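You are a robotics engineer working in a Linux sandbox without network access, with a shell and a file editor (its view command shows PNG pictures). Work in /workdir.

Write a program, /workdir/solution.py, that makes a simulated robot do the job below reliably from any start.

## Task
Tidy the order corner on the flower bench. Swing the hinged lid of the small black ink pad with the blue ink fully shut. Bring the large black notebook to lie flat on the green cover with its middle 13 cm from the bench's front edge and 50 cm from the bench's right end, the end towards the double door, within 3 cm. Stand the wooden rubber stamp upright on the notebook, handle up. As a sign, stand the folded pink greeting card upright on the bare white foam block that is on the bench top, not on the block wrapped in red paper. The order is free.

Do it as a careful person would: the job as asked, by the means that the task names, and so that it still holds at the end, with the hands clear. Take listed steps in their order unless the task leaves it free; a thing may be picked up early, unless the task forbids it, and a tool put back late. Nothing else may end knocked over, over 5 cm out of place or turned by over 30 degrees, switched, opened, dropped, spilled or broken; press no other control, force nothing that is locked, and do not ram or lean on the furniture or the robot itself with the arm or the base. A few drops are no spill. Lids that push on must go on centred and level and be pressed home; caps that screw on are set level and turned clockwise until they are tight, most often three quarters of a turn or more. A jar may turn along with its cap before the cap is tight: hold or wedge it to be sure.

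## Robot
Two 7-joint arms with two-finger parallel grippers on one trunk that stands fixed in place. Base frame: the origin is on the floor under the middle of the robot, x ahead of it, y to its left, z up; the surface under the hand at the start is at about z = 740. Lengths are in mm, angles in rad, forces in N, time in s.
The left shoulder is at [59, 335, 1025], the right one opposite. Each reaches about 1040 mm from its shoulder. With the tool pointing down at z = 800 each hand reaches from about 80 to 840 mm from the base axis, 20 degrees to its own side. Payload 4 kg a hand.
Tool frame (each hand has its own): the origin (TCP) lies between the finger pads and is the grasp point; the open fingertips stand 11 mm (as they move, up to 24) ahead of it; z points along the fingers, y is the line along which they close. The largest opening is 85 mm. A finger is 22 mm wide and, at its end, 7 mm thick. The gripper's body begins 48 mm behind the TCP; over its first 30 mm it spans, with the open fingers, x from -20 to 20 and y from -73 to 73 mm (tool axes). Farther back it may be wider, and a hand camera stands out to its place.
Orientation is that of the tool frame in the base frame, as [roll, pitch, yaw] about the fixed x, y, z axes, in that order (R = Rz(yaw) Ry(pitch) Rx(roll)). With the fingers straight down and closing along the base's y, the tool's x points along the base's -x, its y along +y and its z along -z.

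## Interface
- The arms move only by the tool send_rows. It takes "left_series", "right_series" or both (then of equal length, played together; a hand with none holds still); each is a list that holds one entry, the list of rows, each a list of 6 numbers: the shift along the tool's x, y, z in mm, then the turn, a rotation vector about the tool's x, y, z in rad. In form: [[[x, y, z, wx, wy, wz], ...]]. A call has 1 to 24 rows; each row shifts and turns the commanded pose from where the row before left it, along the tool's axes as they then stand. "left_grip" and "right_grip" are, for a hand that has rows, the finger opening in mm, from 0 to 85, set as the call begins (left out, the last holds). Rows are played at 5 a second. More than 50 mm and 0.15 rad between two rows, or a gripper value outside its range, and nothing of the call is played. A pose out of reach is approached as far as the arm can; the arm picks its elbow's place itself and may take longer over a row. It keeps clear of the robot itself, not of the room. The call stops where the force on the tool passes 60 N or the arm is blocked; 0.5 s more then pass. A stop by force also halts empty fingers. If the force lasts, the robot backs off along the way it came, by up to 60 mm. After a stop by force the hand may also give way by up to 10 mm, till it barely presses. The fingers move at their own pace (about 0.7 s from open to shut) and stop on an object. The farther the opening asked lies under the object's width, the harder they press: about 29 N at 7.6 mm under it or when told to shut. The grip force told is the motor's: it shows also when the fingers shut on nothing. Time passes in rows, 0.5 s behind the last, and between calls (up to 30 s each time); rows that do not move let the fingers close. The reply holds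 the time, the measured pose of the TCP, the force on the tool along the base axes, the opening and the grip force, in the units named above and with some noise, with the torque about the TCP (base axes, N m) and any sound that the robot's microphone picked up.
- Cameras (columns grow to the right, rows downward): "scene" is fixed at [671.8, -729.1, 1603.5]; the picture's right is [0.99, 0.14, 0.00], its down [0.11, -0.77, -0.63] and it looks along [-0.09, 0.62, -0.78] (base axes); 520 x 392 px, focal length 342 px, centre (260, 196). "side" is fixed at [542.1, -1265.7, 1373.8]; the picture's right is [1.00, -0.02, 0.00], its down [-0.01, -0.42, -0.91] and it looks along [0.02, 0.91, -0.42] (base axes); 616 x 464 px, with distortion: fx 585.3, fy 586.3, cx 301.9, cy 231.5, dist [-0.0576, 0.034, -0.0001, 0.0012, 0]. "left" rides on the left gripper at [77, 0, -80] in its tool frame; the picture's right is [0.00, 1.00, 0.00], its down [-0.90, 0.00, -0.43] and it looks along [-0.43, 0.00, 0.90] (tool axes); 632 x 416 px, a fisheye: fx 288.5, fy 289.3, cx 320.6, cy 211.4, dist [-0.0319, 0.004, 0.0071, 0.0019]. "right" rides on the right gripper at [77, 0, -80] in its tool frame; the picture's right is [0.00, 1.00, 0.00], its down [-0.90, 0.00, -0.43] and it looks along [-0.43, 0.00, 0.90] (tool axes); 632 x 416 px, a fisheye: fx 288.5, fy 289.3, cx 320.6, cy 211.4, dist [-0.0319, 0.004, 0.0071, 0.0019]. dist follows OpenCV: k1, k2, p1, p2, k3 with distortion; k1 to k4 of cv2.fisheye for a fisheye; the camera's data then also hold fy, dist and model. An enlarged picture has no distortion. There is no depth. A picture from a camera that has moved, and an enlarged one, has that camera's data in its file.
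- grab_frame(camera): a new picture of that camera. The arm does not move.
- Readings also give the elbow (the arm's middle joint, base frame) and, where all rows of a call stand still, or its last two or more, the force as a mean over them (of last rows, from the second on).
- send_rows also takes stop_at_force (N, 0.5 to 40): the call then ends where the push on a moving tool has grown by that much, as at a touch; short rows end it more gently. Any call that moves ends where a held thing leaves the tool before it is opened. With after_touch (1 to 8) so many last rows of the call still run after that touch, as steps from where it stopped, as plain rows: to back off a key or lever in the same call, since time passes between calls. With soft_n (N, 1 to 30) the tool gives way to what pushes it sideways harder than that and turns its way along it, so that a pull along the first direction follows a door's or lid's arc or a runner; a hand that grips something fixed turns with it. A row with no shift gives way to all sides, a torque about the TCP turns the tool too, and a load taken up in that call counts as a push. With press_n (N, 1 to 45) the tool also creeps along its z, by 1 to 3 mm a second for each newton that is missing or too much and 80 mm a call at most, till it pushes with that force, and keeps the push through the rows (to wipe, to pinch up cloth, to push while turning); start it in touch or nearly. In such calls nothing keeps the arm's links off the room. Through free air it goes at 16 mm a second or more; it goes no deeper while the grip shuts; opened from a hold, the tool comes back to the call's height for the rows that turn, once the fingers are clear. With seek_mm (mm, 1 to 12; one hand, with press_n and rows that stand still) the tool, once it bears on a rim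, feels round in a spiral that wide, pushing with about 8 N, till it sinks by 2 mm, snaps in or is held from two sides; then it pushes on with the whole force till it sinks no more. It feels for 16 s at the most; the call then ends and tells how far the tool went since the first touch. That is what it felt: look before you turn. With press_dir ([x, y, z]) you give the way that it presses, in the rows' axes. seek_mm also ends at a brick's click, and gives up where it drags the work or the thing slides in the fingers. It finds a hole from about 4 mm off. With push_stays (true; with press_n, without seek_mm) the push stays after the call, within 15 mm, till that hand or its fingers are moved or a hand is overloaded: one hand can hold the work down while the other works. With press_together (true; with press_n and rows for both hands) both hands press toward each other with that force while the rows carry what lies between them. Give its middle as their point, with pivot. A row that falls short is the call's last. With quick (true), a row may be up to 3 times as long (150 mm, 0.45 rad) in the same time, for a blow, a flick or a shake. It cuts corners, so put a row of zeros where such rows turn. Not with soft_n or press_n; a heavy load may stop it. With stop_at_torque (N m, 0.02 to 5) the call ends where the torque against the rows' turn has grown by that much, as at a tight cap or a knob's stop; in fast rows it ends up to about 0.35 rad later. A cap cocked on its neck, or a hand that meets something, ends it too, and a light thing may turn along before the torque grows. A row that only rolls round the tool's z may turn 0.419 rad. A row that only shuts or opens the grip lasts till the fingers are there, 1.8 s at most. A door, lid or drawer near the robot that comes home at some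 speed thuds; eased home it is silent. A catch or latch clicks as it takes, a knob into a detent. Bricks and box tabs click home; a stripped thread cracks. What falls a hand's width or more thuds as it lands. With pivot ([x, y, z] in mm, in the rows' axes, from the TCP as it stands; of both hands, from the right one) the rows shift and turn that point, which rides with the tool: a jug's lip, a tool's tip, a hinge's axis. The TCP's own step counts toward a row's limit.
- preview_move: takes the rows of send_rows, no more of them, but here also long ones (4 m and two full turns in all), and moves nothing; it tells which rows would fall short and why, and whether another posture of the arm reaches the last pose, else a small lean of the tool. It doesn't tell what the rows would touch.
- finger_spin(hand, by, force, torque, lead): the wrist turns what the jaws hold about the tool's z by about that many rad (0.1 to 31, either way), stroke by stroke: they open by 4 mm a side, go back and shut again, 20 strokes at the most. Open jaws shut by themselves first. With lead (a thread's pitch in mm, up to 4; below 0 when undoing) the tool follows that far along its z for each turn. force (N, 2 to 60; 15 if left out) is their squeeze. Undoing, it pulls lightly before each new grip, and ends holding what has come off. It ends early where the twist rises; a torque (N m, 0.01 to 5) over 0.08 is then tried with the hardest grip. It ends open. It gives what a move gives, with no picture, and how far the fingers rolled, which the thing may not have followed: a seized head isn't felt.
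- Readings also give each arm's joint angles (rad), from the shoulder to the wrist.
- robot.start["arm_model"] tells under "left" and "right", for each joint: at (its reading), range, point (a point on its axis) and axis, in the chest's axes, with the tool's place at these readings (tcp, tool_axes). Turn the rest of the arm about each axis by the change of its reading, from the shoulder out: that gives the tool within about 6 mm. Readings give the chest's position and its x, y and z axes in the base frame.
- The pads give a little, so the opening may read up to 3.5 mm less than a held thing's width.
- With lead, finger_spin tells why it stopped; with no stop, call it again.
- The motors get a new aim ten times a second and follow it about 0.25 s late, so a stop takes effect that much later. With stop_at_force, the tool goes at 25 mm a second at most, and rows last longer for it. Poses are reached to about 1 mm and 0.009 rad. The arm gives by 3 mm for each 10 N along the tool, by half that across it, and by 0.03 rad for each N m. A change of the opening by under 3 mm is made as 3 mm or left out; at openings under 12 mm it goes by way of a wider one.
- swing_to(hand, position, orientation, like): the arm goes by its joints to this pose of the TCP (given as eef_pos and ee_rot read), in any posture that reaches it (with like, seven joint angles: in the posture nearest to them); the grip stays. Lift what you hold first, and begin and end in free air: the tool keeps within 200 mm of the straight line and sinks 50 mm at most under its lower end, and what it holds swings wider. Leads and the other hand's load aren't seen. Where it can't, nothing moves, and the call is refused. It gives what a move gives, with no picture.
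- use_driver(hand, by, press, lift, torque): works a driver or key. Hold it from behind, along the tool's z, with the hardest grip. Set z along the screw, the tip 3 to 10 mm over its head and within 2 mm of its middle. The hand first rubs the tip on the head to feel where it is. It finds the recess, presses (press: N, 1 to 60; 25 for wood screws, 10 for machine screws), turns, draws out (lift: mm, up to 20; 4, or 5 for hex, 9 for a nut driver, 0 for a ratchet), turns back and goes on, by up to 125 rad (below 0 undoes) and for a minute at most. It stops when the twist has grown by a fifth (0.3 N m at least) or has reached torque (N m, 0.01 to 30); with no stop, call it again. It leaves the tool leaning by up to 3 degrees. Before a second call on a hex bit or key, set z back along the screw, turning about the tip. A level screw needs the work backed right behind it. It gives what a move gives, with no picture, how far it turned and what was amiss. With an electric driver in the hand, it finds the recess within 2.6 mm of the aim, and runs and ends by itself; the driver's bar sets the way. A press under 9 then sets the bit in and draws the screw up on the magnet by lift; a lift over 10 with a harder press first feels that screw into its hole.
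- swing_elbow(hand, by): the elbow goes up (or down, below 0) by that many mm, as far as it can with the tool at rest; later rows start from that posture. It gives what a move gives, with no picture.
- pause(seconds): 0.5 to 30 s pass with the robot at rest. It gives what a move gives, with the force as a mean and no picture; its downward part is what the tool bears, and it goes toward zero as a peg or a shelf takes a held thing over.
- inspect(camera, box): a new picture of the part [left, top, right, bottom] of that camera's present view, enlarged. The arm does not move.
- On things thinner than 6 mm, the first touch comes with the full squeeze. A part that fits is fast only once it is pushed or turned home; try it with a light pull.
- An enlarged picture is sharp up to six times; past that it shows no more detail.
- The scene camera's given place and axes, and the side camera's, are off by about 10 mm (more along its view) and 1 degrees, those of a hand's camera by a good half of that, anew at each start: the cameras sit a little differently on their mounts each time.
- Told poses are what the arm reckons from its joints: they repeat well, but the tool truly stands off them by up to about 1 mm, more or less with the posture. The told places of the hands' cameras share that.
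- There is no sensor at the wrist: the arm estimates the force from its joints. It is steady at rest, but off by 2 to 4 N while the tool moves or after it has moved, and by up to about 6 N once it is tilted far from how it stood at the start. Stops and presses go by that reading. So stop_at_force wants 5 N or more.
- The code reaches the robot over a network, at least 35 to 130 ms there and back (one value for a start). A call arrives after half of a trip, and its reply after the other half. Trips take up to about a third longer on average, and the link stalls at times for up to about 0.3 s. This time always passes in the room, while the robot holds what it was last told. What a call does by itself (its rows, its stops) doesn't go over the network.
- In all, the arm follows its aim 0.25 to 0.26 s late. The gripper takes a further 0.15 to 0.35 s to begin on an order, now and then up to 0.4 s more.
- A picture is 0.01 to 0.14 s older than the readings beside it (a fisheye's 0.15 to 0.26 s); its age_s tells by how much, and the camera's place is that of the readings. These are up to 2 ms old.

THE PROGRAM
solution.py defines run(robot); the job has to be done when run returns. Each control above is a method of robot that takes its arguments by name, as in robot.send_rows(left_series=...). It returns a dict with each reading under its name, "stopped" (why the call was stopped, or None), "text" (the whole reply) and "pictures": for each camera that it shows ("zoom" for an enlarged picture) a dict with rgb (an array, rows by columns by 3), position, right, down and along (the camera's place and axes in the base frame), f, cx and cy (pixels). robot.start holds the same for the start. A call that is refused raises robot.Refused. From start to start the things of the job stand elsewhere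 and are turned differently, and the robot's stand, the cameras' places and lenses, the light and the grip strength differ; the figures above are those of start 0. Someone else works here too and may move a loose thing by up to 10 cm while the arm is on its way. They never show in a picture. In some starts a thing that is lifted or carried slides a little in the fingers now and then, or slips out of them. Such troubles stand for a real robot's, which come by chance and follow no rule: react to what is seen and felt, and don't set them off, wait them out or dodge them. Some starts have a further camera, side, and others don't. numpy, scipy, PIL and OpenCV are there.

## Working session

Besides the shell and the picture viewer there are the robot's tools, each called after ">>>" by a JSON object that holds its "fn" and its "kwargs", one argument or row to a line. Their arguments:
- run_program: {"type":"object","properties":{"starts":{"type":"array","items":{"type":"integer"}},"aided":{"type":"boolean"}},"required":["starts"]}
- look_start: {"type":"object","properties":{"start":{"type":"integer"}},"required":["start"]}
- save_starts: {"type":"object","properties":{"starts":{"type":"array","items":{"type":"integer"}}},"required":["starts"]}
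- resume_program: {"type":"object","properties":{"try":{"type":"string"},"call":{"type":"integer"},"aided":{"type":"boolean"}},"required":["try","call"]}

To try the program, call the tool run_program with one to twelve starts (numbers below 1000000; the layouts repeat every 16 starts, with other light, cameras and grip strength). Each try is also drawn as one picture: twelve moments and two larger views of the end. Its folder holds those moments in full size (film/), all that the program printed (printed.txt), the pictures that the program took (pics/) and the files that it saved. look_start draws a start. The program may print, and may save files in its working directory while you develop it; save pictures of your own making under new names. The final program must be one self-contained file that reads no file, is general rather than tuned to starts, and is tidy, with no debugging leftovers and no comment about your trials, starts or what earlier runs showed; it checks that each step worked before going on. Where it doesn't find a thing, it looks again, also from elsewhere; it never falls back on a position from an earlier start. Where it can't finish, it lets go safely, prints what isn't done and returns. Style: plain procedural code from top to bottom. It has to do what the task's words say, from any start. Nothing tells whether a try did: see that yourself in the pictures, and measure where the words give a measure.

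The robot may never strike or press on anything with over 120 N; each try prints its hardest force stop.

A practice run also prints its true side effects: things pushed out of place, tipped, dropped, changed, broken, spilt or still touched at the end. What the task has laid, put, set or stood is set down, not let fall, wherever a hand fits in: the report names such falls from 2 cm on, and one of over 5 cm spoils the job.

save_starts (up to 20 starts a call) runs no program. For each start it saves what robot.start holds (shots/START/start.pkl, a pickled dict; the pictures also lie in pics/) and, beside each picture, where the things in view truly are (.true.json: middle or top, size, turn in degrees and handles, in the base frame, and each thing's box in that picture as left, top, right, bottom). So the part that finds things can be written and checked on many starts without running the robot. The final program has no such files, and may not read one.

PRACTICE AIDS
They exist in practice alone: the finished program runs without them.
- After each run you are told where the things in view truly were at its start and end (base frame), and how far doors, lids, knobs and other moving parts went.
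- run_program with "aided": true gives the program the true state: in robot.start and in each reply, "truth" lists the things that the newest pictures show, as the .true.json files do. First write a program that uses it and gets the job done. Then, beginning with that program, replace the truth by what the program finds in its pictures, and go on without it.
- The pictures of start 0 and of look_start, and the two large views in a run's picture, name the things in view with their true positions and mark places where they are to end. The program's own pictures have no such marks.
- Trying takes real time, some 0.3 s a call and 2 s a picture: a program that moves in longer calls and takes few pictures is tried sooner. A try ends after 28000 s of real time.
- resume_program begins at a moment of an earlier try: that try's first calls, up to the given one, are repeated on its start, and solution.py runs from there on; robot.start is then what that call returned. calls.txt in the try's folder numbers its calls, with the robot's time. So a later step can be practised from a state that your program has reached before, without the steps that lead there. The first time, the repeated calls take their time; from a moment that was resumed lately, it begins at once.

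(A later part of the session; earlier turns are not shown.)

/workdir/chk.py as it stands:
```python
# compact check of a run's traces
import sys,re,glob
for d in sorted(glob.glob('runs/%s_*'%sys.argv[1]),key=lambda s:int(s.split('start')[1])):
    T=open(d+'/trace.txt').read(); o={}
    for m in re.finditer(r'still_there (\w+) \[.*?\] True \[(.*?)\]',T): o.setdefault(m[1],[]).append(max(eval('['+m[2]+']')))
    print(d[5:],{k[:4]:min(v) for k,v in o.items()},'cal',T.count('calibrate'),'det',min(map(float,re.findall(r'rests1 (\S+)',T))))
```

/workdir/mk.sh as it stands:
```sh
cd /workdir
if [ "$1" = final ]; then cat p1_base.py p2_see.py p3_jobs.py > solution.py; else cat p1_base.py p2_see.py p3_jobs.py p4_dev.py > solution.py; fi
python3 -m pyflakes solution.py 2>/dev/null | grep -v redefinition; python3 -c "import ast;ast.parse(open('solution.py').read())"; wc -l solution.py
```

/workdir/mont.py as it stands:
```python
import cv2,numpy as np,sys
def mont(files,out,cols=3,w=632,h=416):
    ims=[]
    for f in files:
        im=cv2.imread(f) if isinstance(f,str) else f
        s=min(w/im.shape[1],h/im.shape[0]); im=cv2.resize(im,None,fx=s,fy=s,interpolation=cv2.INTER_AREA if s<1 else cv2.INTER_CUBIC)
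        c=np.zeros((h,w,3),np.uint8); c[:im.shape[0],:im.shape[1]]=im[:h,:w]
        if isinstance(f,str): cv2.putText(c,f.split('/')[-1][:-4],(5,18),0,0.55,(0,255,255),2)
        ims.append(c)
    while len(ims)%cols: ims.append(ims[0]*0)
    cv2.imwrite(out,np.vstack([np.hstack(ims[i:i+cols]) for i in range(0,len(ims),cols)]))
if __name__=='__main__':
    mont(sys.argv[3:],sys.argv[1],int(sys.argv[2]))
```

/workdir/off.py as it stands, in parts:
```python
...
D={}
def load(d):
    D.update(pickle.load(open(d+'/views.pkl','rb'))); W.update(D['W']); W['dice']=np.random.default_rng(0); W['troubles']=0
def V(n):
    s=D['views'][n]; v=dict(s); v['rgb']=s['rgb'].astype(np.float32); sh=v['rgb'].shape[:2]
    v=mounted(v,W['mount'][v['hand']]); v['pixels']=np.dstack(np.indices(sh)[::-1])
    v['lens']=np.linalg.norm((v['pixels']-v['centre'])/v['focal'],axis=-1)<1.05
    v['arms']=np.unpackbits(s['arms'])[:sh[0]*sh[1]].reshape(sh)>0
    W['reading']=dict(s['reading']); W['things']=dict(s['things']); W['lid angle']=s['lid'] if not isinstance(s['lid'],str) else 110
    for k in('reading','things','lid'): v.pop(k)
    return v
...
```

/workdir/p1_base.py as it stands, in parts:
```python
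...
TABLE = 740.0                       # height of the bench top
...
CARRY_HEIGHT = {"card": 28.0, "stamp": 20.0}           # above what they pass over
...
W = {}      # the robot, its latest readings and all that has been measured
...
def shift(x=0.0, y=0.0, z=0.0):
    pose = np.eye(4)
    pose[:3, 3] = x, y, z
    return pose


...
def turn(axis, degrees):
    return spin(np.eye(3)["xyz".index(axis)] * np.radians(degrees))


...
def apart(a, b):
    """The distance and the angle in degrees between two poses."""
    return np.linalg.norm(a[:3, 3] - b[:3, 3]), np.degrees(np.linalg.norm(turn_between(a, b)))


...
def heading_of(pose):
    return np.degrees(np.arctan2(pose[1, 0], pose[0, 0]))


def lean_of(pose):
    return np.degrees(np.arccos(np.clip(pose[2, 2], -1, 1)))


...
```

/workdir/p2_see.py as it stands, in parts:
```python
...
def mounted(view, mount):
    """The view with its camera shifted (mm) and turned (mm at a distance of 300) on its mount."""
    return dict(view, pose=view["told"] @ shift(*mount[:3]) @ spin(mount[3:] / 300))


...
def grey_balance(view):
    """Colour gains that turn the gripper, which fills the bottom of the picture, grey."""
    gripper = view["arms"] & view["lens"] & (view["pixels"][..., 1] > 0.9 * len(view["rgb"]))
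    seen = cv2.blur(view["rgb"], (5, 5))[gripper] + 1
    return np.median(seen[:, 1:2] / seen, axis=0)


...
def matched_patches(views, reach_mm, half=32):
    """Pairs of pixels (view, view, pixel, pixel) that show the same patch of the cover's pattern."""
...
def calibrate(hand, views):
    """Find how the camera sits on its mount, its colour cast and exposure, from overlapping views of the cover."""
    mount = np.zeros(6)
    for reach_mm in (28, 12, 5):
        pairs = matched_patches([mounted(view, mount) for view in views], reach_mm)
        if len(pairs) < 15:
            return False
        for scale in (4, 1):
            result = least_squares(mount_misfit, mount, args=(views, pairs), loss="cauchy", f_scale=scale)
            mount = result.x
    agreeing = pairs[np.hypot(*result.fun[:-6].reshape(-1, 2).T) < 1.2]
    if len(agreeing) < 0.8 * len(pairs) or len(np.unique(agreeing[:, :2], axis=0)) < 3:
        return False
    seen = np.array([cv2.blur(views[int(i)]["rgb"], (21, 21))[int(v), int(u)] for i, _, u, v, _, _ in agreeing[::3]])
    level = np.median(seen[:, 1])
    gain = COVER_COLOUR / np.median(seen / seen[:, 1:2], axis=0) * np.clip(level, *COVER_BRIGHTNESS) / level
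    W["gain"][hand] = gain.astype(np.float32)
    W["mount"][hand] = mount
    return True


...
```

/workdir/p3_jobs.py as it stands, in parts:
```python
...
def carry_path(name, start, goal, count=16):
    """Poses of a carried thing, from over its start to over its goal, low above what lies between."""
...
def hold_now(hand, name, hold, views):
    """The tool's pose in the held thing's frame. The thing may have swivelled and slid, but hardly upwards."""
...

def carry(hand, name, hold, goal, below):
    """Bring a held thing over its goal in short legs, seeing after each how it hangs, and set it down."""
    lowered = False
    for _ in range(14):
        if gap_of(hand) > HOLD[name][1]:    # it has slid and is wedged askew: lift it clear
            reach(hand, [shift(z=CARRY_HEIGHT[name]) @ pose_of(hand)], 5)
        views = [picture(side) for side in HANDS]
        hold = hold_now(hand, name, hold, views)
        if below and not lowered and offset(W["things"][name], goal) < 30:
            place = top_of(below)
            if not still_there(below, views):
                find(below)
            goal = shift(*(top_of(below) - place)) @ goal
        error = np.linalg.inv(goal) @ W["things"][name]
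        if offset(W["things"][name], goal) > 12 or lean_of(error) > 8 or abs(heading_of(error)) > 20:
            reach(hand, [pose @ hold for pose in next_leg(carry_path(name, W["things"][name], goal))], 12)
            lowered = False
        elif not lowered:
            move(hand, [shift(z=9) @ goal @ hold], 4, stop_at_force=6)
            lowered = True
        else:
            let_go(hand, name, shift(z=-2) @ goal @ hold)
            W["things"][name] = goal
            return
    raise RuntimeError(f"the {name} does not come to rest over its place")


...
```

```bash
cd /workdir && head -8 runs/028_start238/trace.txt | cut -c1-160; sed -n 1,10p runs/028_start238/calls.txt | cut -c1-160; cat runs/028_start238/pics/00[3-9]_right.json | tr -d ' \n' | cut -c1-500; echo; cat > t_cal4.py <<'E'
from off import *
import glob
from multiprocessing import Pool
def one(d):
    load(d); out=[]; i=2
    for h in ('right','left'):
        while D['views'][i]['hand']!=h: i+=1
        W['mount'][h]=np.zeros(6); W['gain'][h]=grey_balance(V(int(h=='right')))
        vs=[V(k) for k in range(i,i+4)]; mount=np.zeros(6)
        for reach_mm in (28,12,5):
            pairs=matched_patches([mounted(v,mount) for v in vs],reach_mm)
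            for scale in (4,1):
                r=least_squares(mount_misfit,mount,args=(vs,pairs),loss='cauchy',f_scale=scale); mount=r.x
        e=np.hypot(*r.fun[:-6].reshape(-1,2).T); out.append((d[5:],h,len(pairs),np.percentile(e,80),np.abs(mount).max()))
    return out
if __name__=='__main__':
    with Pool(2) as p: R=[x for o in p.map(one,sorted(glob.glob('runs/02[018]*')+glob.glob('runs/015_start20*')),1) for x in o]
    a=np.array([r[2:] for r in R]); print(len(R)); print(np.percentile(a,[0,5,50,95,100],axis=0).round(2))
    for r in sorted(R,key=lambda r:-r[3])[:6]: print(r[0],r[1],r[2],round(r[3],2))
E
OMP_NUM_THREADS=1 python3 t_cal4.py
```

```text
   0.0 #2 rough_bench (343.7 -520.9 740.0 h0 l0) 
   3.9 #4 travel right to [488.8, -300.0, 979.3] q [-0.7, 0.96, -1.66, 1.62, 0.96, 1.61, 2.18] cost 1.2 of 63 
   9.4 #8 travel right to [448.9, -240.7, 999.9] q [-0.23, 0.61, -0.72, 1.37, 0.24, 1.61, 2.66] cost 1.2 of 67 
  24.8 #13 travel right to [469.3, -300.6, 959.7] q [-0.17, 0.35, -0.32, 1.74, 0.12, 1.07, -1.41] cost 1.2 of 102 
  30.4 #16 travel right to [422.8, -341.1, 944.9] q [-0.26, 0.27, -0.28, 1.91, 0.09, 0.98, -0.24] cost 1.4 of 81 
  30.4 #17 calibrate right False [0. 0. 0. 0. 0. 0.] [3.0s]
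  42.7 #20 travel right to [503.0, -250.7, 949.6] q [0.25, 0.51, -0.02, 1.52, 0.14, 1.24, -2.4] cost 1.3 of 99 
  42.7 #21 calibrate right False [0. 0. 0. 0. 0. 0.] [2.7s]
1 0.1 s grab_frame
2 0.2 s grab_frame
3 2.8 s swing_to
4 3.9 s pause
5 3.9 s grab_frame
6 6.3 s swing_to
7 8.3 s swing_to
8 9.4 s pause
9 9.5 s grab_frame
10 14.3 s swing_to
{"position":[411.5,-300.3,1059.5],"right":[-0.0062,1.0,0.0003],"down":[0.9017,0.0055,0.4323],"along":[0.4323,0.003,-0.9017],"f":288.5,"cx":320.6,"cy":211.4,"fy":289.3,"dist":[-0.0319,0.004,0.0071,0.0019],"model":"fisheye","age_s":0.196}

92
[[1.520e+02 1.400e-01 1.910e+00]
 [1.671e+02 1.500e-01 3.000e+00]
 [2.940e+02 2.500e-01 5.910e+00]
 [4.066e+02 5.400e-01 1.120e+01]
 [4.500e+02 2.310e+00 1.792e+01]]
028_start238 left 328 2.31
028_start238 right 346 1.3
020_start211 right 388 0.75
021_start227 right 354 0.74
020_start221 right 364 0.65
015_start209 left 224 0.44
```

```bash
cd /workdir && sed -i 's/reshape(-1, 2).T) < 1.2\]/reshape(-1, 2).T) < 2.5]/' p2_see.py && grep -n "< 2.5\]" p2_see.py && sh mk.sh && awk 'length>120' p1_base.py p2_see.py p3_jobs.py | wc -l
```

```text
116:    agreeing = pairs[np.hypot(*result.fun[:-6].reshape(-1, 2).T) < 2.5]
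1398 solution.py
0
```

>>> {"fn": "run_program", "kwargs": {
  "starts": [244,245,246,247,248,249,250,251,252,253,254,255]
}}

```text
start 244: the program ran to its end; ended at 368 s after 209 calls; force stops 0; side effects: none; picture: runs/029_start244/film.png
truly, at the start (base frame, mm): ink pad lid middle [636.0, -260.0, 788.0], turned to 110.2 degrees (shut 0.0, open 150.0); notebook middle [477.0, 113.0, 746.0], turned -60.0 degrees; green bench cover top [512.0, -74.0, 740.0], turned -90.0 degrees; rubber stamp middle [606.0, -402.0, 779.0], turned 15.0 degrees; greeting card middle [441.0, 337.0, 814.0], turned -123.0 degrees; foam block middle [859.0, 276.0, 763.0], turned -54.0 degrees; ink pad middle [580.0, -260.0, 747.0], turned 0.0 degrees; ribbon drawer middle [575.0, 345.0, 617.0], slid to 0.0 (shut 0.0, open 300.0)
truly, at the end (base frame, mm): ink pad lid middle [579.0, -260.0, 760.0], turned to -0.0 degrees (shut 0.0, open 150.0); notebook middle [511.0, -29.0, 746.0], turned -62.0 degrees; green bench cover top [512.0, -74.0, 740.0], turned -90.0 degrees; rubber stamp middle [514.0, -30.0, 792.0], turned 21.0 degrees; greeting card middle [854.0, 267.0, 860.0], turned 147.0 degrees; foam block middle [860.0, 276.0, 763.0], turned -54.0 degrees; ink pad middle [580.0, -260.0, 747.0], turned 0.0 degrees
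truly, parts that move: ink pad lid turns from 0 (shut) to 150 (open) degrees: 110.2 at the start, -0 to 110.2 on the way, -0 at the end; ribbon drawer slides from 0 (shut) to 300 (open) mm: 0 at the start, 0 to 0 on the way, 0 at the end; tool drawer slides from 0 (shut) to 300 (open) mm: 0 at the start, 0 to 0 on the way, 0 at the end
All done.
t=368 calls=209 pictures=74

start 245: the program ran to its end; ended at 376 s after 211 calls; force stops 0; side effects: none; picture: runs/029_start245/film.png
truly, at the start (base frame, mm): ink pad lid middle [636.0, -210.0, 788.0], turned to 110.2 degrees (shut 0.0, open 150.0); notebook middle [505.0, 233.0, 746.0], turned -60.0 degrees; green bench cover top [512.0, -24.0, 740.0], turned -90.0 degrees; rubber stamp middle [434.0, -191.0, 779.0], turned 65.0 degrees; greeting card middle [516.0, 567.0, 814.0], turned -124.0 degrees; foam block middle [859.0, 326.0, 763.0], turned -54.0 degrees; ink pad middle [580.0, -210.0, 747.0], turned 0.0 degrees; black paper offcut middle [807.0, -147.0, 744.0], its own corners [[733.0, -90.0, 756.0], [750.0, -204.0, 751.0], [875.0, -228.0, 741.0], [869.0, -65.0, 740.0]], 100% lying open; tool drawer middle [575.0, -148.0, 617.0], slid to 0.0 (shut 0.0, open 300.0); short maroon offcut middle [836.0, -159.0, 742.0], its own corners [[795.0, -131.0, 742.0], [780.0, -206.0, 748.0], [891.0, -234.0, 741.0], [878.0, -65.0, 740.0]], 100% lying open; gold wrapping sheet middle [787.0, -323.0, 747.0], its own corners [[699.0, -251.0, 750.0], [715.0, -412.0, 740.0], [874.0, -398.0, 740.0], [860.0, -234.0, 740.0]], 100% lying open
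truly, at the end (base frame, mm): ink pad lid middle [579.0, -210.0, 760.0], turned to -0.0 degrees (shut 0.0, open 150.0); notebook middle [508.0, 24.0, 746.0], turned -36.0 degrees; green bench cover top [512.0, -24.0, 740.0], turned -90.0 degrees; rubber stamp middle [509.0, 24.0, 792.0], turned 65.0 degrees; greeting card middle [856.0, 316.0, 860.0], turned 166.0 degrees; foam block middle [859.0, 326.0, 763.0], turned -53.0 degrees; ink pad middle [580.0, -210.0, 747.0], turned 0.0 degrees
truly, parts that move: ink pad lid turns from 0 (shut) to 150 (open) degrees: 110.2 at the start, -0 to 110.2 on the way, -0 at the end; tool drawer slides from 0 (shut) to 300 (open) mm: 0 at the start, 0 to 0 on the way, 0 at the end; ribbon drawer slides from 0 (shut) to 300 (open) mm: 0 at the start, 0 to 0 on the way, 0 at the end
All done.
t=376 calls=211 pictures=73

start 246: the program ran to its end; ended at 354 s after 207 calls; force stops 0; side effects: none; picture: runs/029_start246/film.png
truly, at the start (base frame, mm): ink pad lid middle [636.0, -310.0, 788.0], turned to 110.2 degrees (shut 0.0, open 150.0); notebook middle [485.0, 79.0, 746.0], turned -60.0 degrees; green bench cover top [512.0, -124.0, 740.0], turned -90.0 degrees; rubber stamp middle [623.0, -458.0, 779.0], turned 151.0 degrees; greeting card middle [663.0, 450.0, 814.0], turned 110.0 degrees; foam block middle [859.0, 226.0, 763.0], turned -54.0 degrees; ink pad middle [580.0, -310.0, 747.0], turned 0.0 degrees; ribbon drawer middle [575.0, 295.0, 617.0], slid to 0.0 (shut 0.0, open 300.0)
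truly, at the end (base frame, mm): ink pad lid middle [579.0, -310.0, 760.0], turned to -0.0 degrees (shut 0.0, open 150.0); notebook middle [510.0, -78.0, 746.0], turned -60.0 degrees; green bench cover top [512.0, -124.0, 740.0], turned -90.0 degrees; rubber stamp middle [511.0, -79.0, 792.0], turned 165.0 degrees; greeting card middle [851.0, 220.0, 860.0], turned 121.0 degrees; foam block middle [860.0, 226.0, 763.0], turned -54.0 degrees; ink pad middle [579.0, -310.0, 747.0], turned 0.0 degrees
truly, parts that move: ink pad lid turns from 0 (shut) to 150 (open) degrees: 110.2 at the start, -0 to 110.2 on the way, -0 at the end; ribbon drawer slides from 0 (shut) to 300 (open) mm: 0 at the start, 0 to 0 on the way, 0 at the end; tool drawer slides from 0 (shut) to 300 (open) mm: 0 at the start, 0 to 0 on the way, 0 at the end
All done.
t=354 calls=207 pictures=72

start 247: the program ran to its end; ended at 450 s after 266 calls; force stops 0; side effects: none; picture: runs/029_start247/film.png
truly, at the start (base frame, mm): ink pad lid middle [586.0, -260.0, 788.0], turned to 110.2 degrees (shut 0.0, open 150.0); notebook middle [536.0, 139.0, 746.0], turned -60.0 degrees; green bench cover top [462.0, -74.0, 740.0], turned -90.0 degrees; rubber stamp middle [516.0, -481.0, 779.0], turned 51.0 degrees; greeting card middle [501.0, 558.0, 814.0], turned -60.0 degrees; foam block middle [809.0, 276.0, 763.0], turned -54.0 degrees; ink pad middle [530.0, -260.0, 747.0], turned 0.0 degrees; gold wrapping sheet middle [737.0, -373.0, 747.0], its own corners [[649.0, -301.0, 750.0], [665.0, -462.0, 740.0], [824.0, -448.0, 740.0], [810.0, -284.0, 740.0]], 100% lying open; black paper offcut middle [757.0, -197.0, 744.0], its own corners [[683.0, -140.0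, 756.0], [700.0, -255.0, 751.0], [825.0, -279.0, 741.0], [819.0, -115.0, 740.0]], 100% lying open; tool drawer middle [525.0, -198.0, 617.0], slid to 0.0 (shut 0.0, open 300.0); short maroon offcut middle [786.0, -209.0, 742.0], its own corners [[745.0, -181.0, 742.0], [730.0, -256.0, 748.0], [841.0, -284.0, 741.0], [828.0, -115.0, 740.0]], 100% lying open; ribbon drawer middle [525.0, 345.0, 617.0], slid to 0.0 (shut 0.0, open 300.0)
truly, at the end (base frame, mm): ink pad lid middle [528.0, -260.0, 760.0], turned to -0.0 degrees (shut 0.0, open 150.0); notebook middle [461.0, -27.0, 746.0], turned -37.0 degrees; green bench cover top [462.0, -74.0, 740.0], turned -90.0 degrees; rubber stamp middle [463.0, -25.0, 792.0], turned 64.0 degrees; greeting card middle [818.0, 264.0, 860.0], turned -128.0 degrees; foam block middle [809.0, 276.0, 763.0], turned -54.0 degrees; ink pad middle [529.0, -260.0, 747.0], turned 0.0 degrees
truly, parts that move: ink pad lid turns from 0 (shut) to 150 (open) degrees: 110.2 at the start, -0 to 110.2 on the way, -0 at the end; tool drawer slides from 0 (shut) to 300 (open) mm: 0 at the start, 0 to 0 on the way, 0 at the end; ribbon drawer slides from 0 (shut) to 300 (open) mm: 0 at the start, 0 to 0 on the way, 0 at the end
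lay_notebook: the notebook is not where it was
All done.
t=450 calls=266 pictures=92

start 248: the program ran to its end; ended at 375 s after 217 calls; force stops 0; side effects: none; picture: runs/029_start248/film.png
truly, at the start (base frame, mm): ink pad lid middle [636.0, -310.0, 788.0], turned to 110.2 degrees (shut 0.0, open 150.0); notebook middle [532.0, 135.0, 746.0], turned -60.0 degrees; green bench cover top [512.0, -124.0, 740.0], turned -90.0 degrees; rubber stamp middle [434.0, -259.0, 779.0], turned -112.0 degrees; greeting card middle [468.0, 384.0, 814.0], turned 103.0 degrees; foam block middle [859.0, 226.0, 763.0], turned -54.0 degrees; ink pad middle [580.0, -310.0, 747.0], turned 0.0 degrees; tool drawer middle [575.0, -248.0, 617.0], slid to 0.0 (shut 0.0, open 300.0); black paper offcut middle [807.0, -247.0, 744.0], its own corners [[733.0, -190.0, 756.0], [750.0, -305.0, 751.0], [875.0, -329.0, 741.0], [869.0, -165.0, 740.0]], 100% lying open; ribbon drawer middle [575.0, 295.0, 617.0], slid to 0.0 (shut 0.0, open 300.0); short maroon offcut middle [836.0, -259.0, 742.0], its own corners [[795.0, -231.0, 742.0], [780.0, -306.0, 748.0], [891.0, -334.0, 741.0], [878.0, -165.0, 740.0]], 100% lying open; gold wrapping sheet middle [787.0, -423.0, 747.0], its own corners [[699.0, -351.0, 750.0], [715.0, -512.0, 740.0], [874.0, -498.0, 740.0], [860.0, -334.0, 740.0]], 100% lying open
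truly, at the end (base frame, mm): ink pad lid middle [579.0, -310.0, 760.0], turned to -0.0 degrees (shut 0.0, open 150.0); notebook middle [512.0, -74.0, 746.0], turned -36.0 degrees; green bench cover top [512.0, -124.0, 740.0], turned -90.0 degrees; rubber stamp middle [512.0, -73.0, 792.0], turned -104.0 degrees; greeting card middle [847.0, 223.0, 860.0], turned 111.0 degrees; foam block middle [859.0, 226.0, 763.0], turned -54.0 degrees; ink pad middle [580.0, -310.0, 747.0], turned 0.0 degrees
truly, parts that move: ink pad lid turns from 0 (shut) to 150 (open) degrees: 110.2 at the start, -0 to 110.2 on the way, -0 at the end; tool drawer slides from 0 (shut) to 300 (open) mm: 0 at the start, 0 to 0 on the way, 0 at the end; ribbon drawer slides from 0 (shut) to 300 (open) mm: 0 at the start, 0 to 0 on the way, 0 at the end
All done.
t=375 calls=217 pictures=75

start 249: the program ran to its end; ended at 358 s after 209 calls; force stops 0; side effects: none; picture: runs/029_start249/film.png
truly, at the start (base frame, mm): ink pad lid middle [586.0, -260.0, 788.0], turned to 110.2 degrees (shut 0.0, open 150.0); notebook middle [519.0, 29.0, 746.0], turned -60.0 degrees; green bench cover top [462.0, -74.0, 740.0], turned -90.0 degrees; rubber stamp middle [380.0, -396.0, 779.0], turned -83.0 degrees; greeting card middle [497.0, 500.0, 814.0], turned 114.0 degrees; foam block middle [809.0, 276.0, 763.0], turned -54.0 degrees; ink pad middle [530.0, -260.0, 747.0], turned 0.0 degrees
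truly, at the end (base frame, mm): ink pad lid middle [528.0, -260.0, 760.0], turned to -0.0 degrees (shut 0.0, open 150.0); notebook middle [460.0, -28.0, 746.0], turned -59.0 degrees; green bench cover top [462.0, -74.0, 740.0], turned -90.0 degrees; rubber stamp middle [463.0, -30.0, 792.0], turned -72.0 degrees; greeting card middle [798.0, 270.0, 860.0], turned 124.0 degrees; foam block middle [810.0, 276.0, 763.0], turned -54.0 degrees; ink pad middle [529.0, -260.0, 747.0], turned 0.0 degrees
truly, parts that move: ink pad lid turns from 0 (shut) to 150 (open) degrees: 110.2 at the start, -0 to 110.2 on the way, -0 at the end; tool drawer slides from 0 (shut) to 300 (open) mm: 0 at the start, 0 to 0 on the way, 0 at the end; ribbon drawer slides from 0 (shut) to 300 (open) mm: 0 at the start, 0 to 0 on the way, 0 at the end
All done.
t=358 calls=209 pictures=74

start 250: the program ran to its end; ended at 363 s after 208 calls; force stops 0; side effects: none; picture: runs/029_start250/film.png
truly, at the start (base frame, mm): ink pad lid middle [636.0, -260.0, 788.0], turned to 110.2 degrees (shut 0.0, open 150.0); notebook middle [475.0, 61.0, 746.0], turned -60.0 degrees; green bench cover top [512.0, -74.0, 740.0], turned -90.0 degrees; rubber stamp middle [424.0, -213.0, 779.0], turned -156.0 degrees; greeting card middle [558.0, 470.0, 814.0], turned 115.0 degrees; foam block middle [859.0, 276.0, 763.0], turned -54.0 degrees; ink pad middle [580.0, -260.0, 747.0], turned 0.0 degrees; tool drawer middle [575.0, -198.0, 617.0], slid to 0.0 (shut 0.0, open 300.0); black paper offcut middle [807.0, -197.0, 744.0], its own corners [[733.0, -140.0, 756.0], [750.0, -255.0, 751.0], [875.0, -279.0, 741.0], [869.0, -115.0, 740.0]], 100% lying open; gold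 wrapping sheet middle [787.0, -373.0, 747.0], its own corners [[699.0, -301.0, 750.0], [715.0, -462.0, 740.0], [874.0, -448.0, 740.0], [860.0, -284.0, 740.0]], 100% lying open
truly, at the end (base frame, mm): ink pad lid middle [579.0, -260.0, 760.0], turned to -0.0 degrees (shut 0.0, open 150.0); notebook middle [511.0, -24.0, 746.0], turned -58.0 degrees; green bench cover top [512.0, -74.0, 740.0], turned -90.0 degrees; rubber stamp middle [513.0, -27.0, 792.0], turned -142.0 degrees; greeting card middle [848.0, 272.0, 860.0], turned 125.0 degrees; foam block middle [860.0, 276.0, 763.0], turned -54.0 degrees; ink pad middle [580.0, -260.0, 747.0], turned 0.0 degrees; strip of tape middle [396.0, 606.0, 740.0], its own corners [[366.0, 609.0, 740.0], [367.0, 597.0, 740.0], [427.0, 603.0, 740.0], [425.0, 615.0, 740.0]], 100% lying open
truly, parts that move: ink pad lid turns from 0 (shut) to 150 (open) degrees: 110.2 at the start, -0 to 110.2 on the way, -0 at the end; tool drawer slides from 0 (shut) to 300 (open) mm: 0 at the start, 0 to 0 on the way, 0 at the end; ribbon drawer slides from 0 (shut) to 300 (open) mm: 0 at the start, 0 to 0 on the way, 0 at the end
All done.
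t=363 calls=208 pictures=72

start 251: the program ran to its end; ended at 424 s after 246 calls; force stops 0; side effects: none; picture: runs/029_start251/film.png
truly, at the start (base frame, mm): ink pad lid middle [636.0, -260.0, 788.0], turned to 110.2 degrees (shut 0.0, open 150.0); notebook middle [524.0, 85.0, 746.0], turned -60.0 degrees; green bench cover top [512.0, -74.0, 740.0], turned -90.0 degrees; rubber stamp middle [540.0, -472.0, 779.0], turned 22.0 degrees; greeting card middle [430.0, 353.0, 814.0], turned -103.0 degrees; foam block middle [859.0, 276.0, 763.0], turned -54.0 degrees; ink pad middle [580.0, -260.0, 747.0], turned 0.0 degrees
truly, at the end (base frame, mm): ink pad lid middle [579.0, -260.0, 760.0], turned to -0.0 degrees (shut 0.0, open 150.0); notebook middle [512.0, -26.0, 746.0], turned -58.0 degrees; green bench cover top [512.0, -74.0, 740.0], turned -90.0 degrees; rubber stamp middle [515.0, -26.0, 792.0], turned 29.0 degrees; greeting card middle [852.0, 267.0, 860.0], turned 151.0 degrees; foam block middle [859.0, 276.0, 763.0], turned -54.0 degrees; ink pad middle [579.0, -260.0, 747.0], turned 0.0 degrees
truly, parts that move: ink pad lid turns from 0 (shut) to 150 (open) degrees: 110.2 at the start, -0 to 110.2 on the way, -0 at the end; tool drawer slides from 0 (shut) to 300 (open) mm: 0 at the start, 0 to 0 on the way, 0 at the end; ribbon drawer slides from 0 (shut) to 300 (open) mm: 0 at the start, 0 to 0 on the way, 0 at the end
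stand_card: the left hand was stopped: stopped in row 9 (left hand): the held thing left the tool; the commanded pose is now the measured one
All done.
t=424 calls=246 pictures=90

start 252: the program ran to its end; ended at 371 s after 215 calls; force stops 0; side effects: none; picture: runs/029_start252/film.png
truly, at the start (base frame, mm): ink pad lid middle [636.0, -260.0, 788.0], turned to 110.2 degrees (shut 0.0, open 150.0); notebook middle [586.0, -58.0, 746.0], turned -60.0 degrees; green bench cover top [512.0, -74.0, 740.0], turned -90.0 degrees; rubber stamp middle [632.0, -484.0, 779.0], turned 113.0 degrees; greeting card middle [446.0, 219.0, 814.0], turned -134.0 degrees; foam block middle [859.0, 276.0, 763.0], turned -54.0 degrees; ink pad middle [580.0, -260.0, 747.0], turned 0.0 degrees; gold wrapping sheet middle [787.0, -373.0, 747.0], its own corners [[699.0, -301.0, 750.0], [715.0, -462.0, 740.0], [874.0, -448.0, 740.0], [860.0, -284.0, 740.0]], 100% lying open
truly, at the end (base frame, mm): ink pad lid middle [579.0, -260.0, 760.0], turned to -0.0 degrees (shut 0.0, open 150.0); notebook middle [511.0, -29.0, 746.0], turned -61.0 degrees; green bench cover top [512.0, -74.0, 740.0], turned -90.0 degrees; rubber stamp middle [512.0, -30.0, 792.0], turned 123.0 degrees; greeting card middle [854.0, 267.0, 860.0], turned 155.0 degrees; foam block middle [859.0, 276.0, 763.0], turned -54.0 degrees; ink pad middle [579.0, -260.0, 747.0], turned 0.0 degrees
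truly, parts that move: ink pad lid turns from 0 (shut) to 150 (open) degrees: 110.2 at the start, -0 to 110.2 on the way, -0 at the end; tool drawer slides from 0 (shut) to 300 (open) mm: 0 at the start, 0 to 0 on the way, 0 at the end; ribbon drawer slides from 0 (shut) to 300 (open) mm: 0 at the start, 0 to 0 on the way, 0 at the end
All done.
t=371 calls=215 pictures=78

start 253: the program ran to its end; ended at 370 s after 209 calls; force stops 0; side effects: none; picture: runs/029_start253/film.png
truly, at the start (base frame, mm): ink pad lid middle [636.0, -260.0, 788.0], turned to 110.2 degrees (shut 0.0, open 150.0); notebook middle [538.0, 69.0, 746.0], turned -60.0 degrees; green bench cover top [512.0, -74.0, 740.0], turned -90.0 degrees; rubber stamp middle [640.0, -359.0, 779.0], turned 146.0 degrees; greeting card middle [562.0, 493.0, 814.0], turned 71.0 degrees; foam block middle [859.0, 276.0, 763.0], turned -54.0 degrees; ink pad middle [580.0, -260.0, 747.0], turned 0.0 degrees; tool drawer middle [575.0, -198.0, 617.0], slid to 0.0 (shut 0.0, open 300.0); gold wrapping sheet middle [787.0, -373.0, 747.0], its own corners [[699.0, -301.0, 750.0], [715.0, -462.0, 740.0], [874.0, -448.0, 740.0], [860.0, -284.0, 740.0]], 100% lying open; black paper offcut middle [807.0, -197.0, 744.0], its own corners [[733.0, -140.0, 756.0], [750.0, -255.0, 751.0], [875.0, -279.0, 741.0], [869.0, -115.0, 740.0]], 100% lying open
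truly, at the end (base frame, mm): ink pad lid middle [579.0, -260.0, 760.0], turned to -0.0 degrees (shut 0.0, open 150.0); notebook middle [515.0, -25.0, 746.0], turned -53.0 degrees; green bench cover top [512.0, -74.0, 740.0], turned -90.0 degrees; rubber stamp middle [516.0, -28.0, 792.0], turned 155.0 degrees; greeting card middle [859.0, 264.0, 860.0], turned 180.0 degrees; foam block middle [859.0, 276.0, 763.0], turned -54.0 degrees; ink pad middle [580.0, -260.0, 747.0], turned 0.0 degrees
truly, parts that move: ink pad lid turns from 0 (shut) to 150 (open) degrees: 110.2 at the start, -0 to 110.2 on the way, -0 at the end; tool drawer slides from 0 (shut) to 300 (open) mm: 0 at the start, 0 to 0 on the way, 0 at the end; ribbon drawer slides from 0 (shut) to 300 (open) mm: 0 at the start, 0 to 0 on the way, 0 at the end
All done.
t=370 calls=209 pictures=74

start 254: the program ran to its end; ended at 353 s after 207 calls; force stops 0; side effects: none; picture: runs/029_start254/film.png
truly, at the start (base frame, mm): ink pad lid middle [586.0, -260.0, 788.0], turned to 110.2 degrees (shut 0.0, open 150.0); notebook middle [520.0, 132.0, 746.0], turned -60.0 degrees; green bench cover top [462.0, -74.0, 740.0], turned -90.0 degrees; rubber stamp middle [366.0, -295.0, 779.0], turned 41.0 degrees; greeting card middle [557.0, 433.0, 814.0], turned 75.0 degrees; foam block middle [809.0, 276.0, 763.0], turned -54.0 degrees; ink pad middle [530.0, -260.0, 747.0], turned 0.0 degrees; black paper offcut middle [757.0, -197.0, 744.0], its own corners [[683.0, -140.0, 756.0], [700.0, -255.0, 751.0], [825.0, -279.0, 741.0], [819.0, -115.0, 740.0]], 100% lying open; gold wrapping sheet middle [737.0, -373.0, 747.0], its own corners [[649.0, -301.0, 750.0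], [665.0, -462.0, 740.0], [824.0, -448.0, 740.0], [810.0, -284.0, 740.0]], 100% lying open; short maroon offcut middle [786.0, -209.0, 742.0], its own corners [[745.0, -181.0, 742.0], [730.0, -256.0, 748.0], [841.0, -284.0, 741.0], [828.0, -115.0, 740.0]], 100% lying open
truly, at the end (base frame, mm): ink pad lid middle [529.0, -260.0, 760.0], turned to -0.0 degrees (shut 0.0, open 150.0); notebook middle [463.0, -19.0, 746.0], turned -56.0 degrees; green bench cover top [462.0, -74.0, 740.0], turned -90.0 degrees; rubber stamp middle [467.0, -22.0, 792.0], turned 19.0 degrees; greeting card middle [798.0, 271.0, 860.0], turned 123.0 degrees; foam block middle [810.0, 276.0, 763.0], turned -54.0 degrees; ink pad middle [530.0, -260.0, 747.0], turned 0.0 degrees
truly, parts that move: ink pad lid turns from 0 (shut) to 150 (open) degrees: 110.2 at the start, -0 to 110.2 on the way, -0 at the end
All done.
t=353 calls=207 pictures=72

start 255: the program ran to its end; ended at 411 s after 240 calls; force stops 0; side effects: none; picture: runs/029_start255/film.png
truly, at the start (base frame, mm): ink pad lid middle [636.0, -310.0, 788.0], turned to 110.2 degrees (shut 0.0, open 150.0); notebook middle [553.0, 106.0, 746.0], turned -60.0 degrees; green bench cover top [512.0, -124.0, 740.0], turned -90.0 degrees; rubber stamp middle [550.0, -439.0, 779.0], turned -156.0 degrees; greeting card middle [432.0, 323.0, 814.0], turned -62.0 degrees; foam block middle [859.0, 226.0, 763.0], turned -54.0 degrees; ink pad middle [580.0, -310.0, 747.0], turned 0.0 degrees; tool drawer middle [575.0, -248.0, 617.0], slid to 0.0 (shut 0.0, open 300.0); black paper offcut middle [807.0, -247.0, 744.0], its own corners [[733.0, -190.0, 756.0], [750.0, -305.0, 751.0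], [875.0, -329.0, 741.0], [869.0, -165.0, 740.0]], 100% lying open; gold wrapping sheet middle [787.0, -423.0, 747.0], its own corners [[699.0, -351.0, 750.0], [715.0, -512.0, 740.0], [874.0, -498.0, 740.0], [860.0, -334.0, 740.0]], 100% lying open
truly, at the end (base frame, mm): ink pad lid middle [579.0, -310.0, 760.0], turned to -0.0 degrees (shut 0.0, open 150.0); notebook middle [510.0, -75.0, 746.0], turned -46.0 degrees; green bench cover top [512.0, -124.0, 740.0], turned -90.0 degrees; rubber stamp middle [513.0, -75.0, 792.0], turned -150.0 degrees; greeting card middle [861.0, 216.0, 860.0], turned -171.0 degrees; foam block middle [859.0, 226.0, 763.0], turned -53.0 degrees; ink pad middle [580.0, -310.0, 747.0], turned 0.0 degrees
truly, parts that move: ink pad lid turns from 0 (shut) to 150 (open) degrees: 110.2 at the start, -0 to 110.2 on the way, -0 at the end; tool drawer slides from 0 (shut) to 300 (open) mm: 0 at the start, 0 to 0 on the way, 0 at the end; ribbon drawer slides from 0 (shut) to 300 (open) mm: 0 at the start, 0 to 0 on the way, 0 at the end
lay_notebook: the notebook is not where it was
All done.
t=411 calls=240 pictures=83
```

View /workdir/runs/029_start251/film.png

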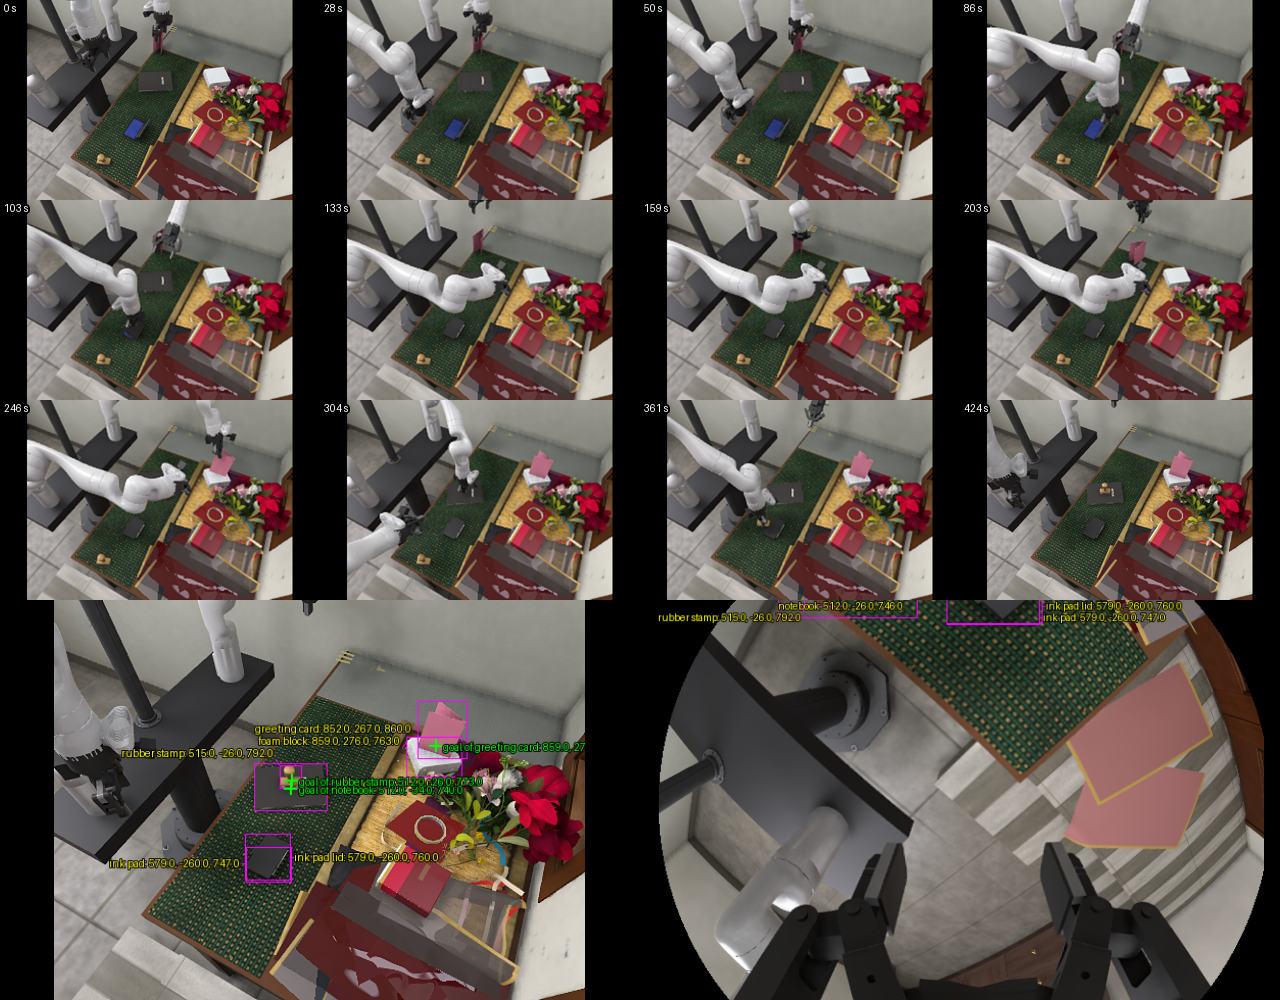

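```bash
cd /workdir && grep -B3 -A12 "TROUBLE the left hand" runs/029_start251/trace.txt | grep -v travel | cut -c1-150; python3 chk.py 029 | tail -12
```

```text
 166.6 #85    send_rows left 18 {} [561.4, 299.1, 891.1] F [0.0, -1.4, 0.7] gap 1.3  
 166.6 #87 hold_now card [31, 32] 0.99 (558.9 337.9 742.9 h-120 l1) slid [-9.1 -0.  24.1] 0.0deg 
 169.5 #88    send_rows left 19 {} [603.1, 288.3, 916.7] F [-1.2, 0.1, -0.3] gap 0.0 STOP stopped in row 9 (left hand): the held thing left the tool; 
 169.5 #88 !!!! TROUBLE the left hand was stopped: stopped in row 9 (left hand): the held thing left the tool; the commanded pose is now the measured 
 169.5 #88 attempt stand_card -> None [9.4s]
 173.4 #90    send_rows left 11 {} [587.7, 257.8, 989.1] F [0.5, -1.1, 0.4] gap 0.0  
 174.7 #91    send_rows left 3 {} [587.6, 257.8, 988.9] F [0.4, -1.1, 0.5] gap 0.0  
 174.7 #91 attempt withdraw -> None 
 188.8 #95 still_there foam [33] True [1.0] (860.5 278.3 740.0 h126 l0) 
 193.1 #98 still_there card [34] True [1.0] (572.9 324.4 740.0 h-123 l0) 
 195.7 #100 plan_transfer left card 138 ways [5.7s]
 203.2 #101    send_rows left 4 {'left_grip': 20.0} [558.9, 337.8, 1044.0] F [1.1, -1.2, 0.1] gap 20.0  
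029_start244 {'pad': 0.92, 'foam': 0.96, 'card': 0.97, 'note': 1.0, 'stam': 0.95} cal 2 det 0.98
029_start245 {'pad': 0.93, 'foam': 1.0, 'card': 0.97, 'note': 0.96, 'stam': 0.94} cal 2 det 0.96
029_start246 {'pad': 0.85, 'foam': 0.92, 'card': 0.95, 'note': 0.95, 'stam': 0.97} cal 2 det 0.99
029_start247 {'pad': 0.94, 'foam': 1.0, 'card': 0.96, 'note': 0.85, 'stam': 0.96} cal 2 det 0.98
029_start248 {'pad': 0.9, 'foam': 0.86, 'card': 0.91, 'note': 0.97, 'stam': 0.98} cal 2 det 0.98
029_start249 {'pad': 0.92, 'foam': 0.93, 'card': 0.95, 'note': 1.0, 'stam': 0.98} cal 2 det 0.99
029_start250 {'pad': 0.96, 'foam': 0.98, 'card': 0.95, 'note': 0.98, 'stam': 0.98} cal 2 det 0.99
029_start251 {'pad': 0.93, 'foam': 0.95, 'card': 0.98, 'note': 0.98, 'stam': 0.96} cal 2 det 0.99
029_start252 {'pad': 0.92, 'foam': 1.0, 'card': 0.99, 'note': 0.99, 'stam': 0.97} cal 2 det 0.99
029_start253 {'pad': 0.95, 'foam': 1.0, 'card': 0.99, 'note': 0.92, 'stam': 0.94} cal 2 det 0.96
029_start254 {'pad': 0.92, 'foam': 0.95, 'card': 0.99, 'note': 0.96, 'stam': 0.89} cal 2 det 0.95
029_start255 {'pad': 0.94, 'foam': 0.99, 'card': 0.95, 'note': 0.99, 'stam': 0.96} cal 2 det 0.97
```

```bash
cd /workdir && python3 - <<'E'
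import glob,re,numpy as np
for d in sorted(glob.glob('runs/01[05]_*')+glob.glob('runs/02[0189]_*')):
    ev=[]
    for l in open(d+'/trace.txt'):
        m=re.search(r'hold_now (\w+) .*?\(([-\d. ]+) h.*slid \[([-\d. ]+)\] ([\d.]+)deg',l)
        if m:
            s=np.linalg.norm([float(x) for x in m[3].split()]); p=[round(float(x)) for x in m[2].split()]
            ev.append(f'{m[1][0]}!{s:.0f}mm/{float(m[4]):.0f}d@{p}' if s>8 else m[1][0])
        elif 'left the tool' in l and 'TROUBLE' in l: ev.append('OUT')
        elif 'TROUBLE' in l and 'fingers' in l: ev.append('T:'+l.split('TROUBLE')[1].strip()[:30])
        elif 'get_ready card' in l or 'get_ready stamp' in l: ev.append('|')
    if any(len(e)>1 for e in ev): print(d[5:],' '.join(ev))
E
```

```text
010_start101 | c c T:the card is not in the fingers | | | | | | | | | s s OUT | | | | | | | | | | | | | | | | | | | |
020_start211 | c c c!43mm/2d@[770, 320, 754] c c c | s s s s s!14mm/2d@[567, -83, 761] s
020_start212 | c c c c c | s s s s!16mm/2d@[514, -27, 757] s
020_start216 | c c!25mm/1d@[594, 335, 746] c c c c | s s s s
020_start221 | c c c c c | s s s s!15mm/10d@[516, -30, 758] s s
021_start222 | c c c c c | s s s!15mm/7d@[468, -32, 760] s
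021_start228 | c c c OUT | c!30mm/8d@[697, 308, 760] c!13mm/1d@[854, 279, 800] c | s s s s s
021_start229 | c c!20mm/0d@[622, 499, 749] c c c | s s s s
028_start235 | c c c c c | s s!18mm/5d@[534, -390, 741] s s s s
028_start236 | c c c c c c | s OUT | s s s s s s
028_start240 | c c!27mm/1d@[646, 467, 741] c!13mm/0d@[645, 470, 736] | c!17mm/1d@[645, 469, 752] c c c | s s s s s s
028_start241 | c c!19mm/2d@[574, 330, 748] c!20mm/4d@[696, 295, 764] c c c | s s s s
029_start249 | c!15mm/1d@[510, 499, 752] c c c c | s s s s s
029_start251 | c c!26mm/0d@[559, 338, 743] OUT | c!13mm/1d@[573, 320, 754] c c c | s s s s s s
```

```bash
cd /workdir && cp p3_jobs.py old/p3_jobs_029.py && python3 - <<'E'
s=open('p3_jobs.py').read()
s=s.replace('''def carry(hand, name, hold, goal, below):
    """Bring a held thing over its goal in short legs, seeing after each how it hangs, and set it down."""
    lowered = False
''','''def clear_spot_under(name):
    """The pose in which a carried thing would stand on the bench right below it, or None if that is taken."""
    pose = W["things"][name]
    spot = shift(*pose[:2, 3], TABLE) @ turn("z", heading_of(pose))
    clear = carry_path(name, spot, spot, 1)[0][2, 3] < TABLE + CARRY_HEIGHT[name] + 1
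    return spot if clear and lean_of(pose) < 15 else None


def carry(hand, name, hold, goal, below):
    """Bring a held thing over its goal in short legs, seeing after each how it hangs, and set it down."""
    first_hold, lowered = hold, False
''')
s=s.replace('''        hold = hold_now(hand, name, hold, views)
        if below and not lowered''','''        hold = hold_now(hand, name, hold, views)
        spot = clear_spot_under(name)
        if below and spot is not None and apart(first_hold, hold)[0] > 18:
            goal, below = spot, None        # the grip has become shallow: set it down for a new one
        if below and not lowered''')
open('p3_jobs.py','w').write(s)
E
sed -n '/^def clear_spot_under/,/^def transfer/p' p3_jobs.py; sh mk.sh
```

```text
def clear_spot_under(name):
    """The pose in which a carried thing would stand on the bench right below it, or None if that is taken."""
    pose = W["things"][name]
    spot = shift(*pose[:2, 3], TABLE) @ turn("z", heading_of(pose))
    clear = carry_path(name, spot, spot, 1)[0][2, 3] < TABLE + CARRY_HEIGHT[name] + 1
    return spot if clear and lean_of(pose) < 15 else None


def carry(hand, name, hold, goal, below):
    """Bring a held thing over its goal in short legs, seeing after each how it hangs, and set it down."""
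    first_hold, lowered = hold, False
    for _ in range(14):
        if gap_of(hand) > HOLD[name][1]:    # it has slid and is wedged askew: lift it clear
            reach(hand, [shift(z=CARRY_HEIGHT[name]) @ pose_of(hand)], 5)
        views = [picture(side) for side in HANDS]
        hold = hold_now(hand, name, hold, views)
        spot = clear_spot_under(name)
        if below and spot is not None and apart(first_hold, hold)[0] > 18:
            goal, below = spot, None        # the grip has become shallow: set it down for a new one
        if below and not lowered and offset(W["things"][name], goal) < 30:
            place = top_of(below)
            if not still_there(below, views):
                find(below)
            goal = shift(*(top_of(below) - place)) @ goal
        error = np.linalg.inv(goal) @ W["things"][name]
        if offset(W["things"][name], goal) > 12 or lean_of(error) > 8 or abs(heading_of(error)) > 20:
            reach(hand, [pose @ hold for pose in next_leg(carry_path(name, W["things"][name], goal))], 12)
            lowered = False
        elif not lowered:
            move(hand, [shift(z=9) @ goal @ hold], 4, stop_at_force=6)
            lowered = True
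        else:
            let_go(hand, name, shift(z=-2) @ goal @ hold)
            W["things"][name] = goal
            return
    raise RuntimeError(f"the {name} does not come to rest over its place")


def transfer(name, below=None, shunned=()):
1409 solution.py
```

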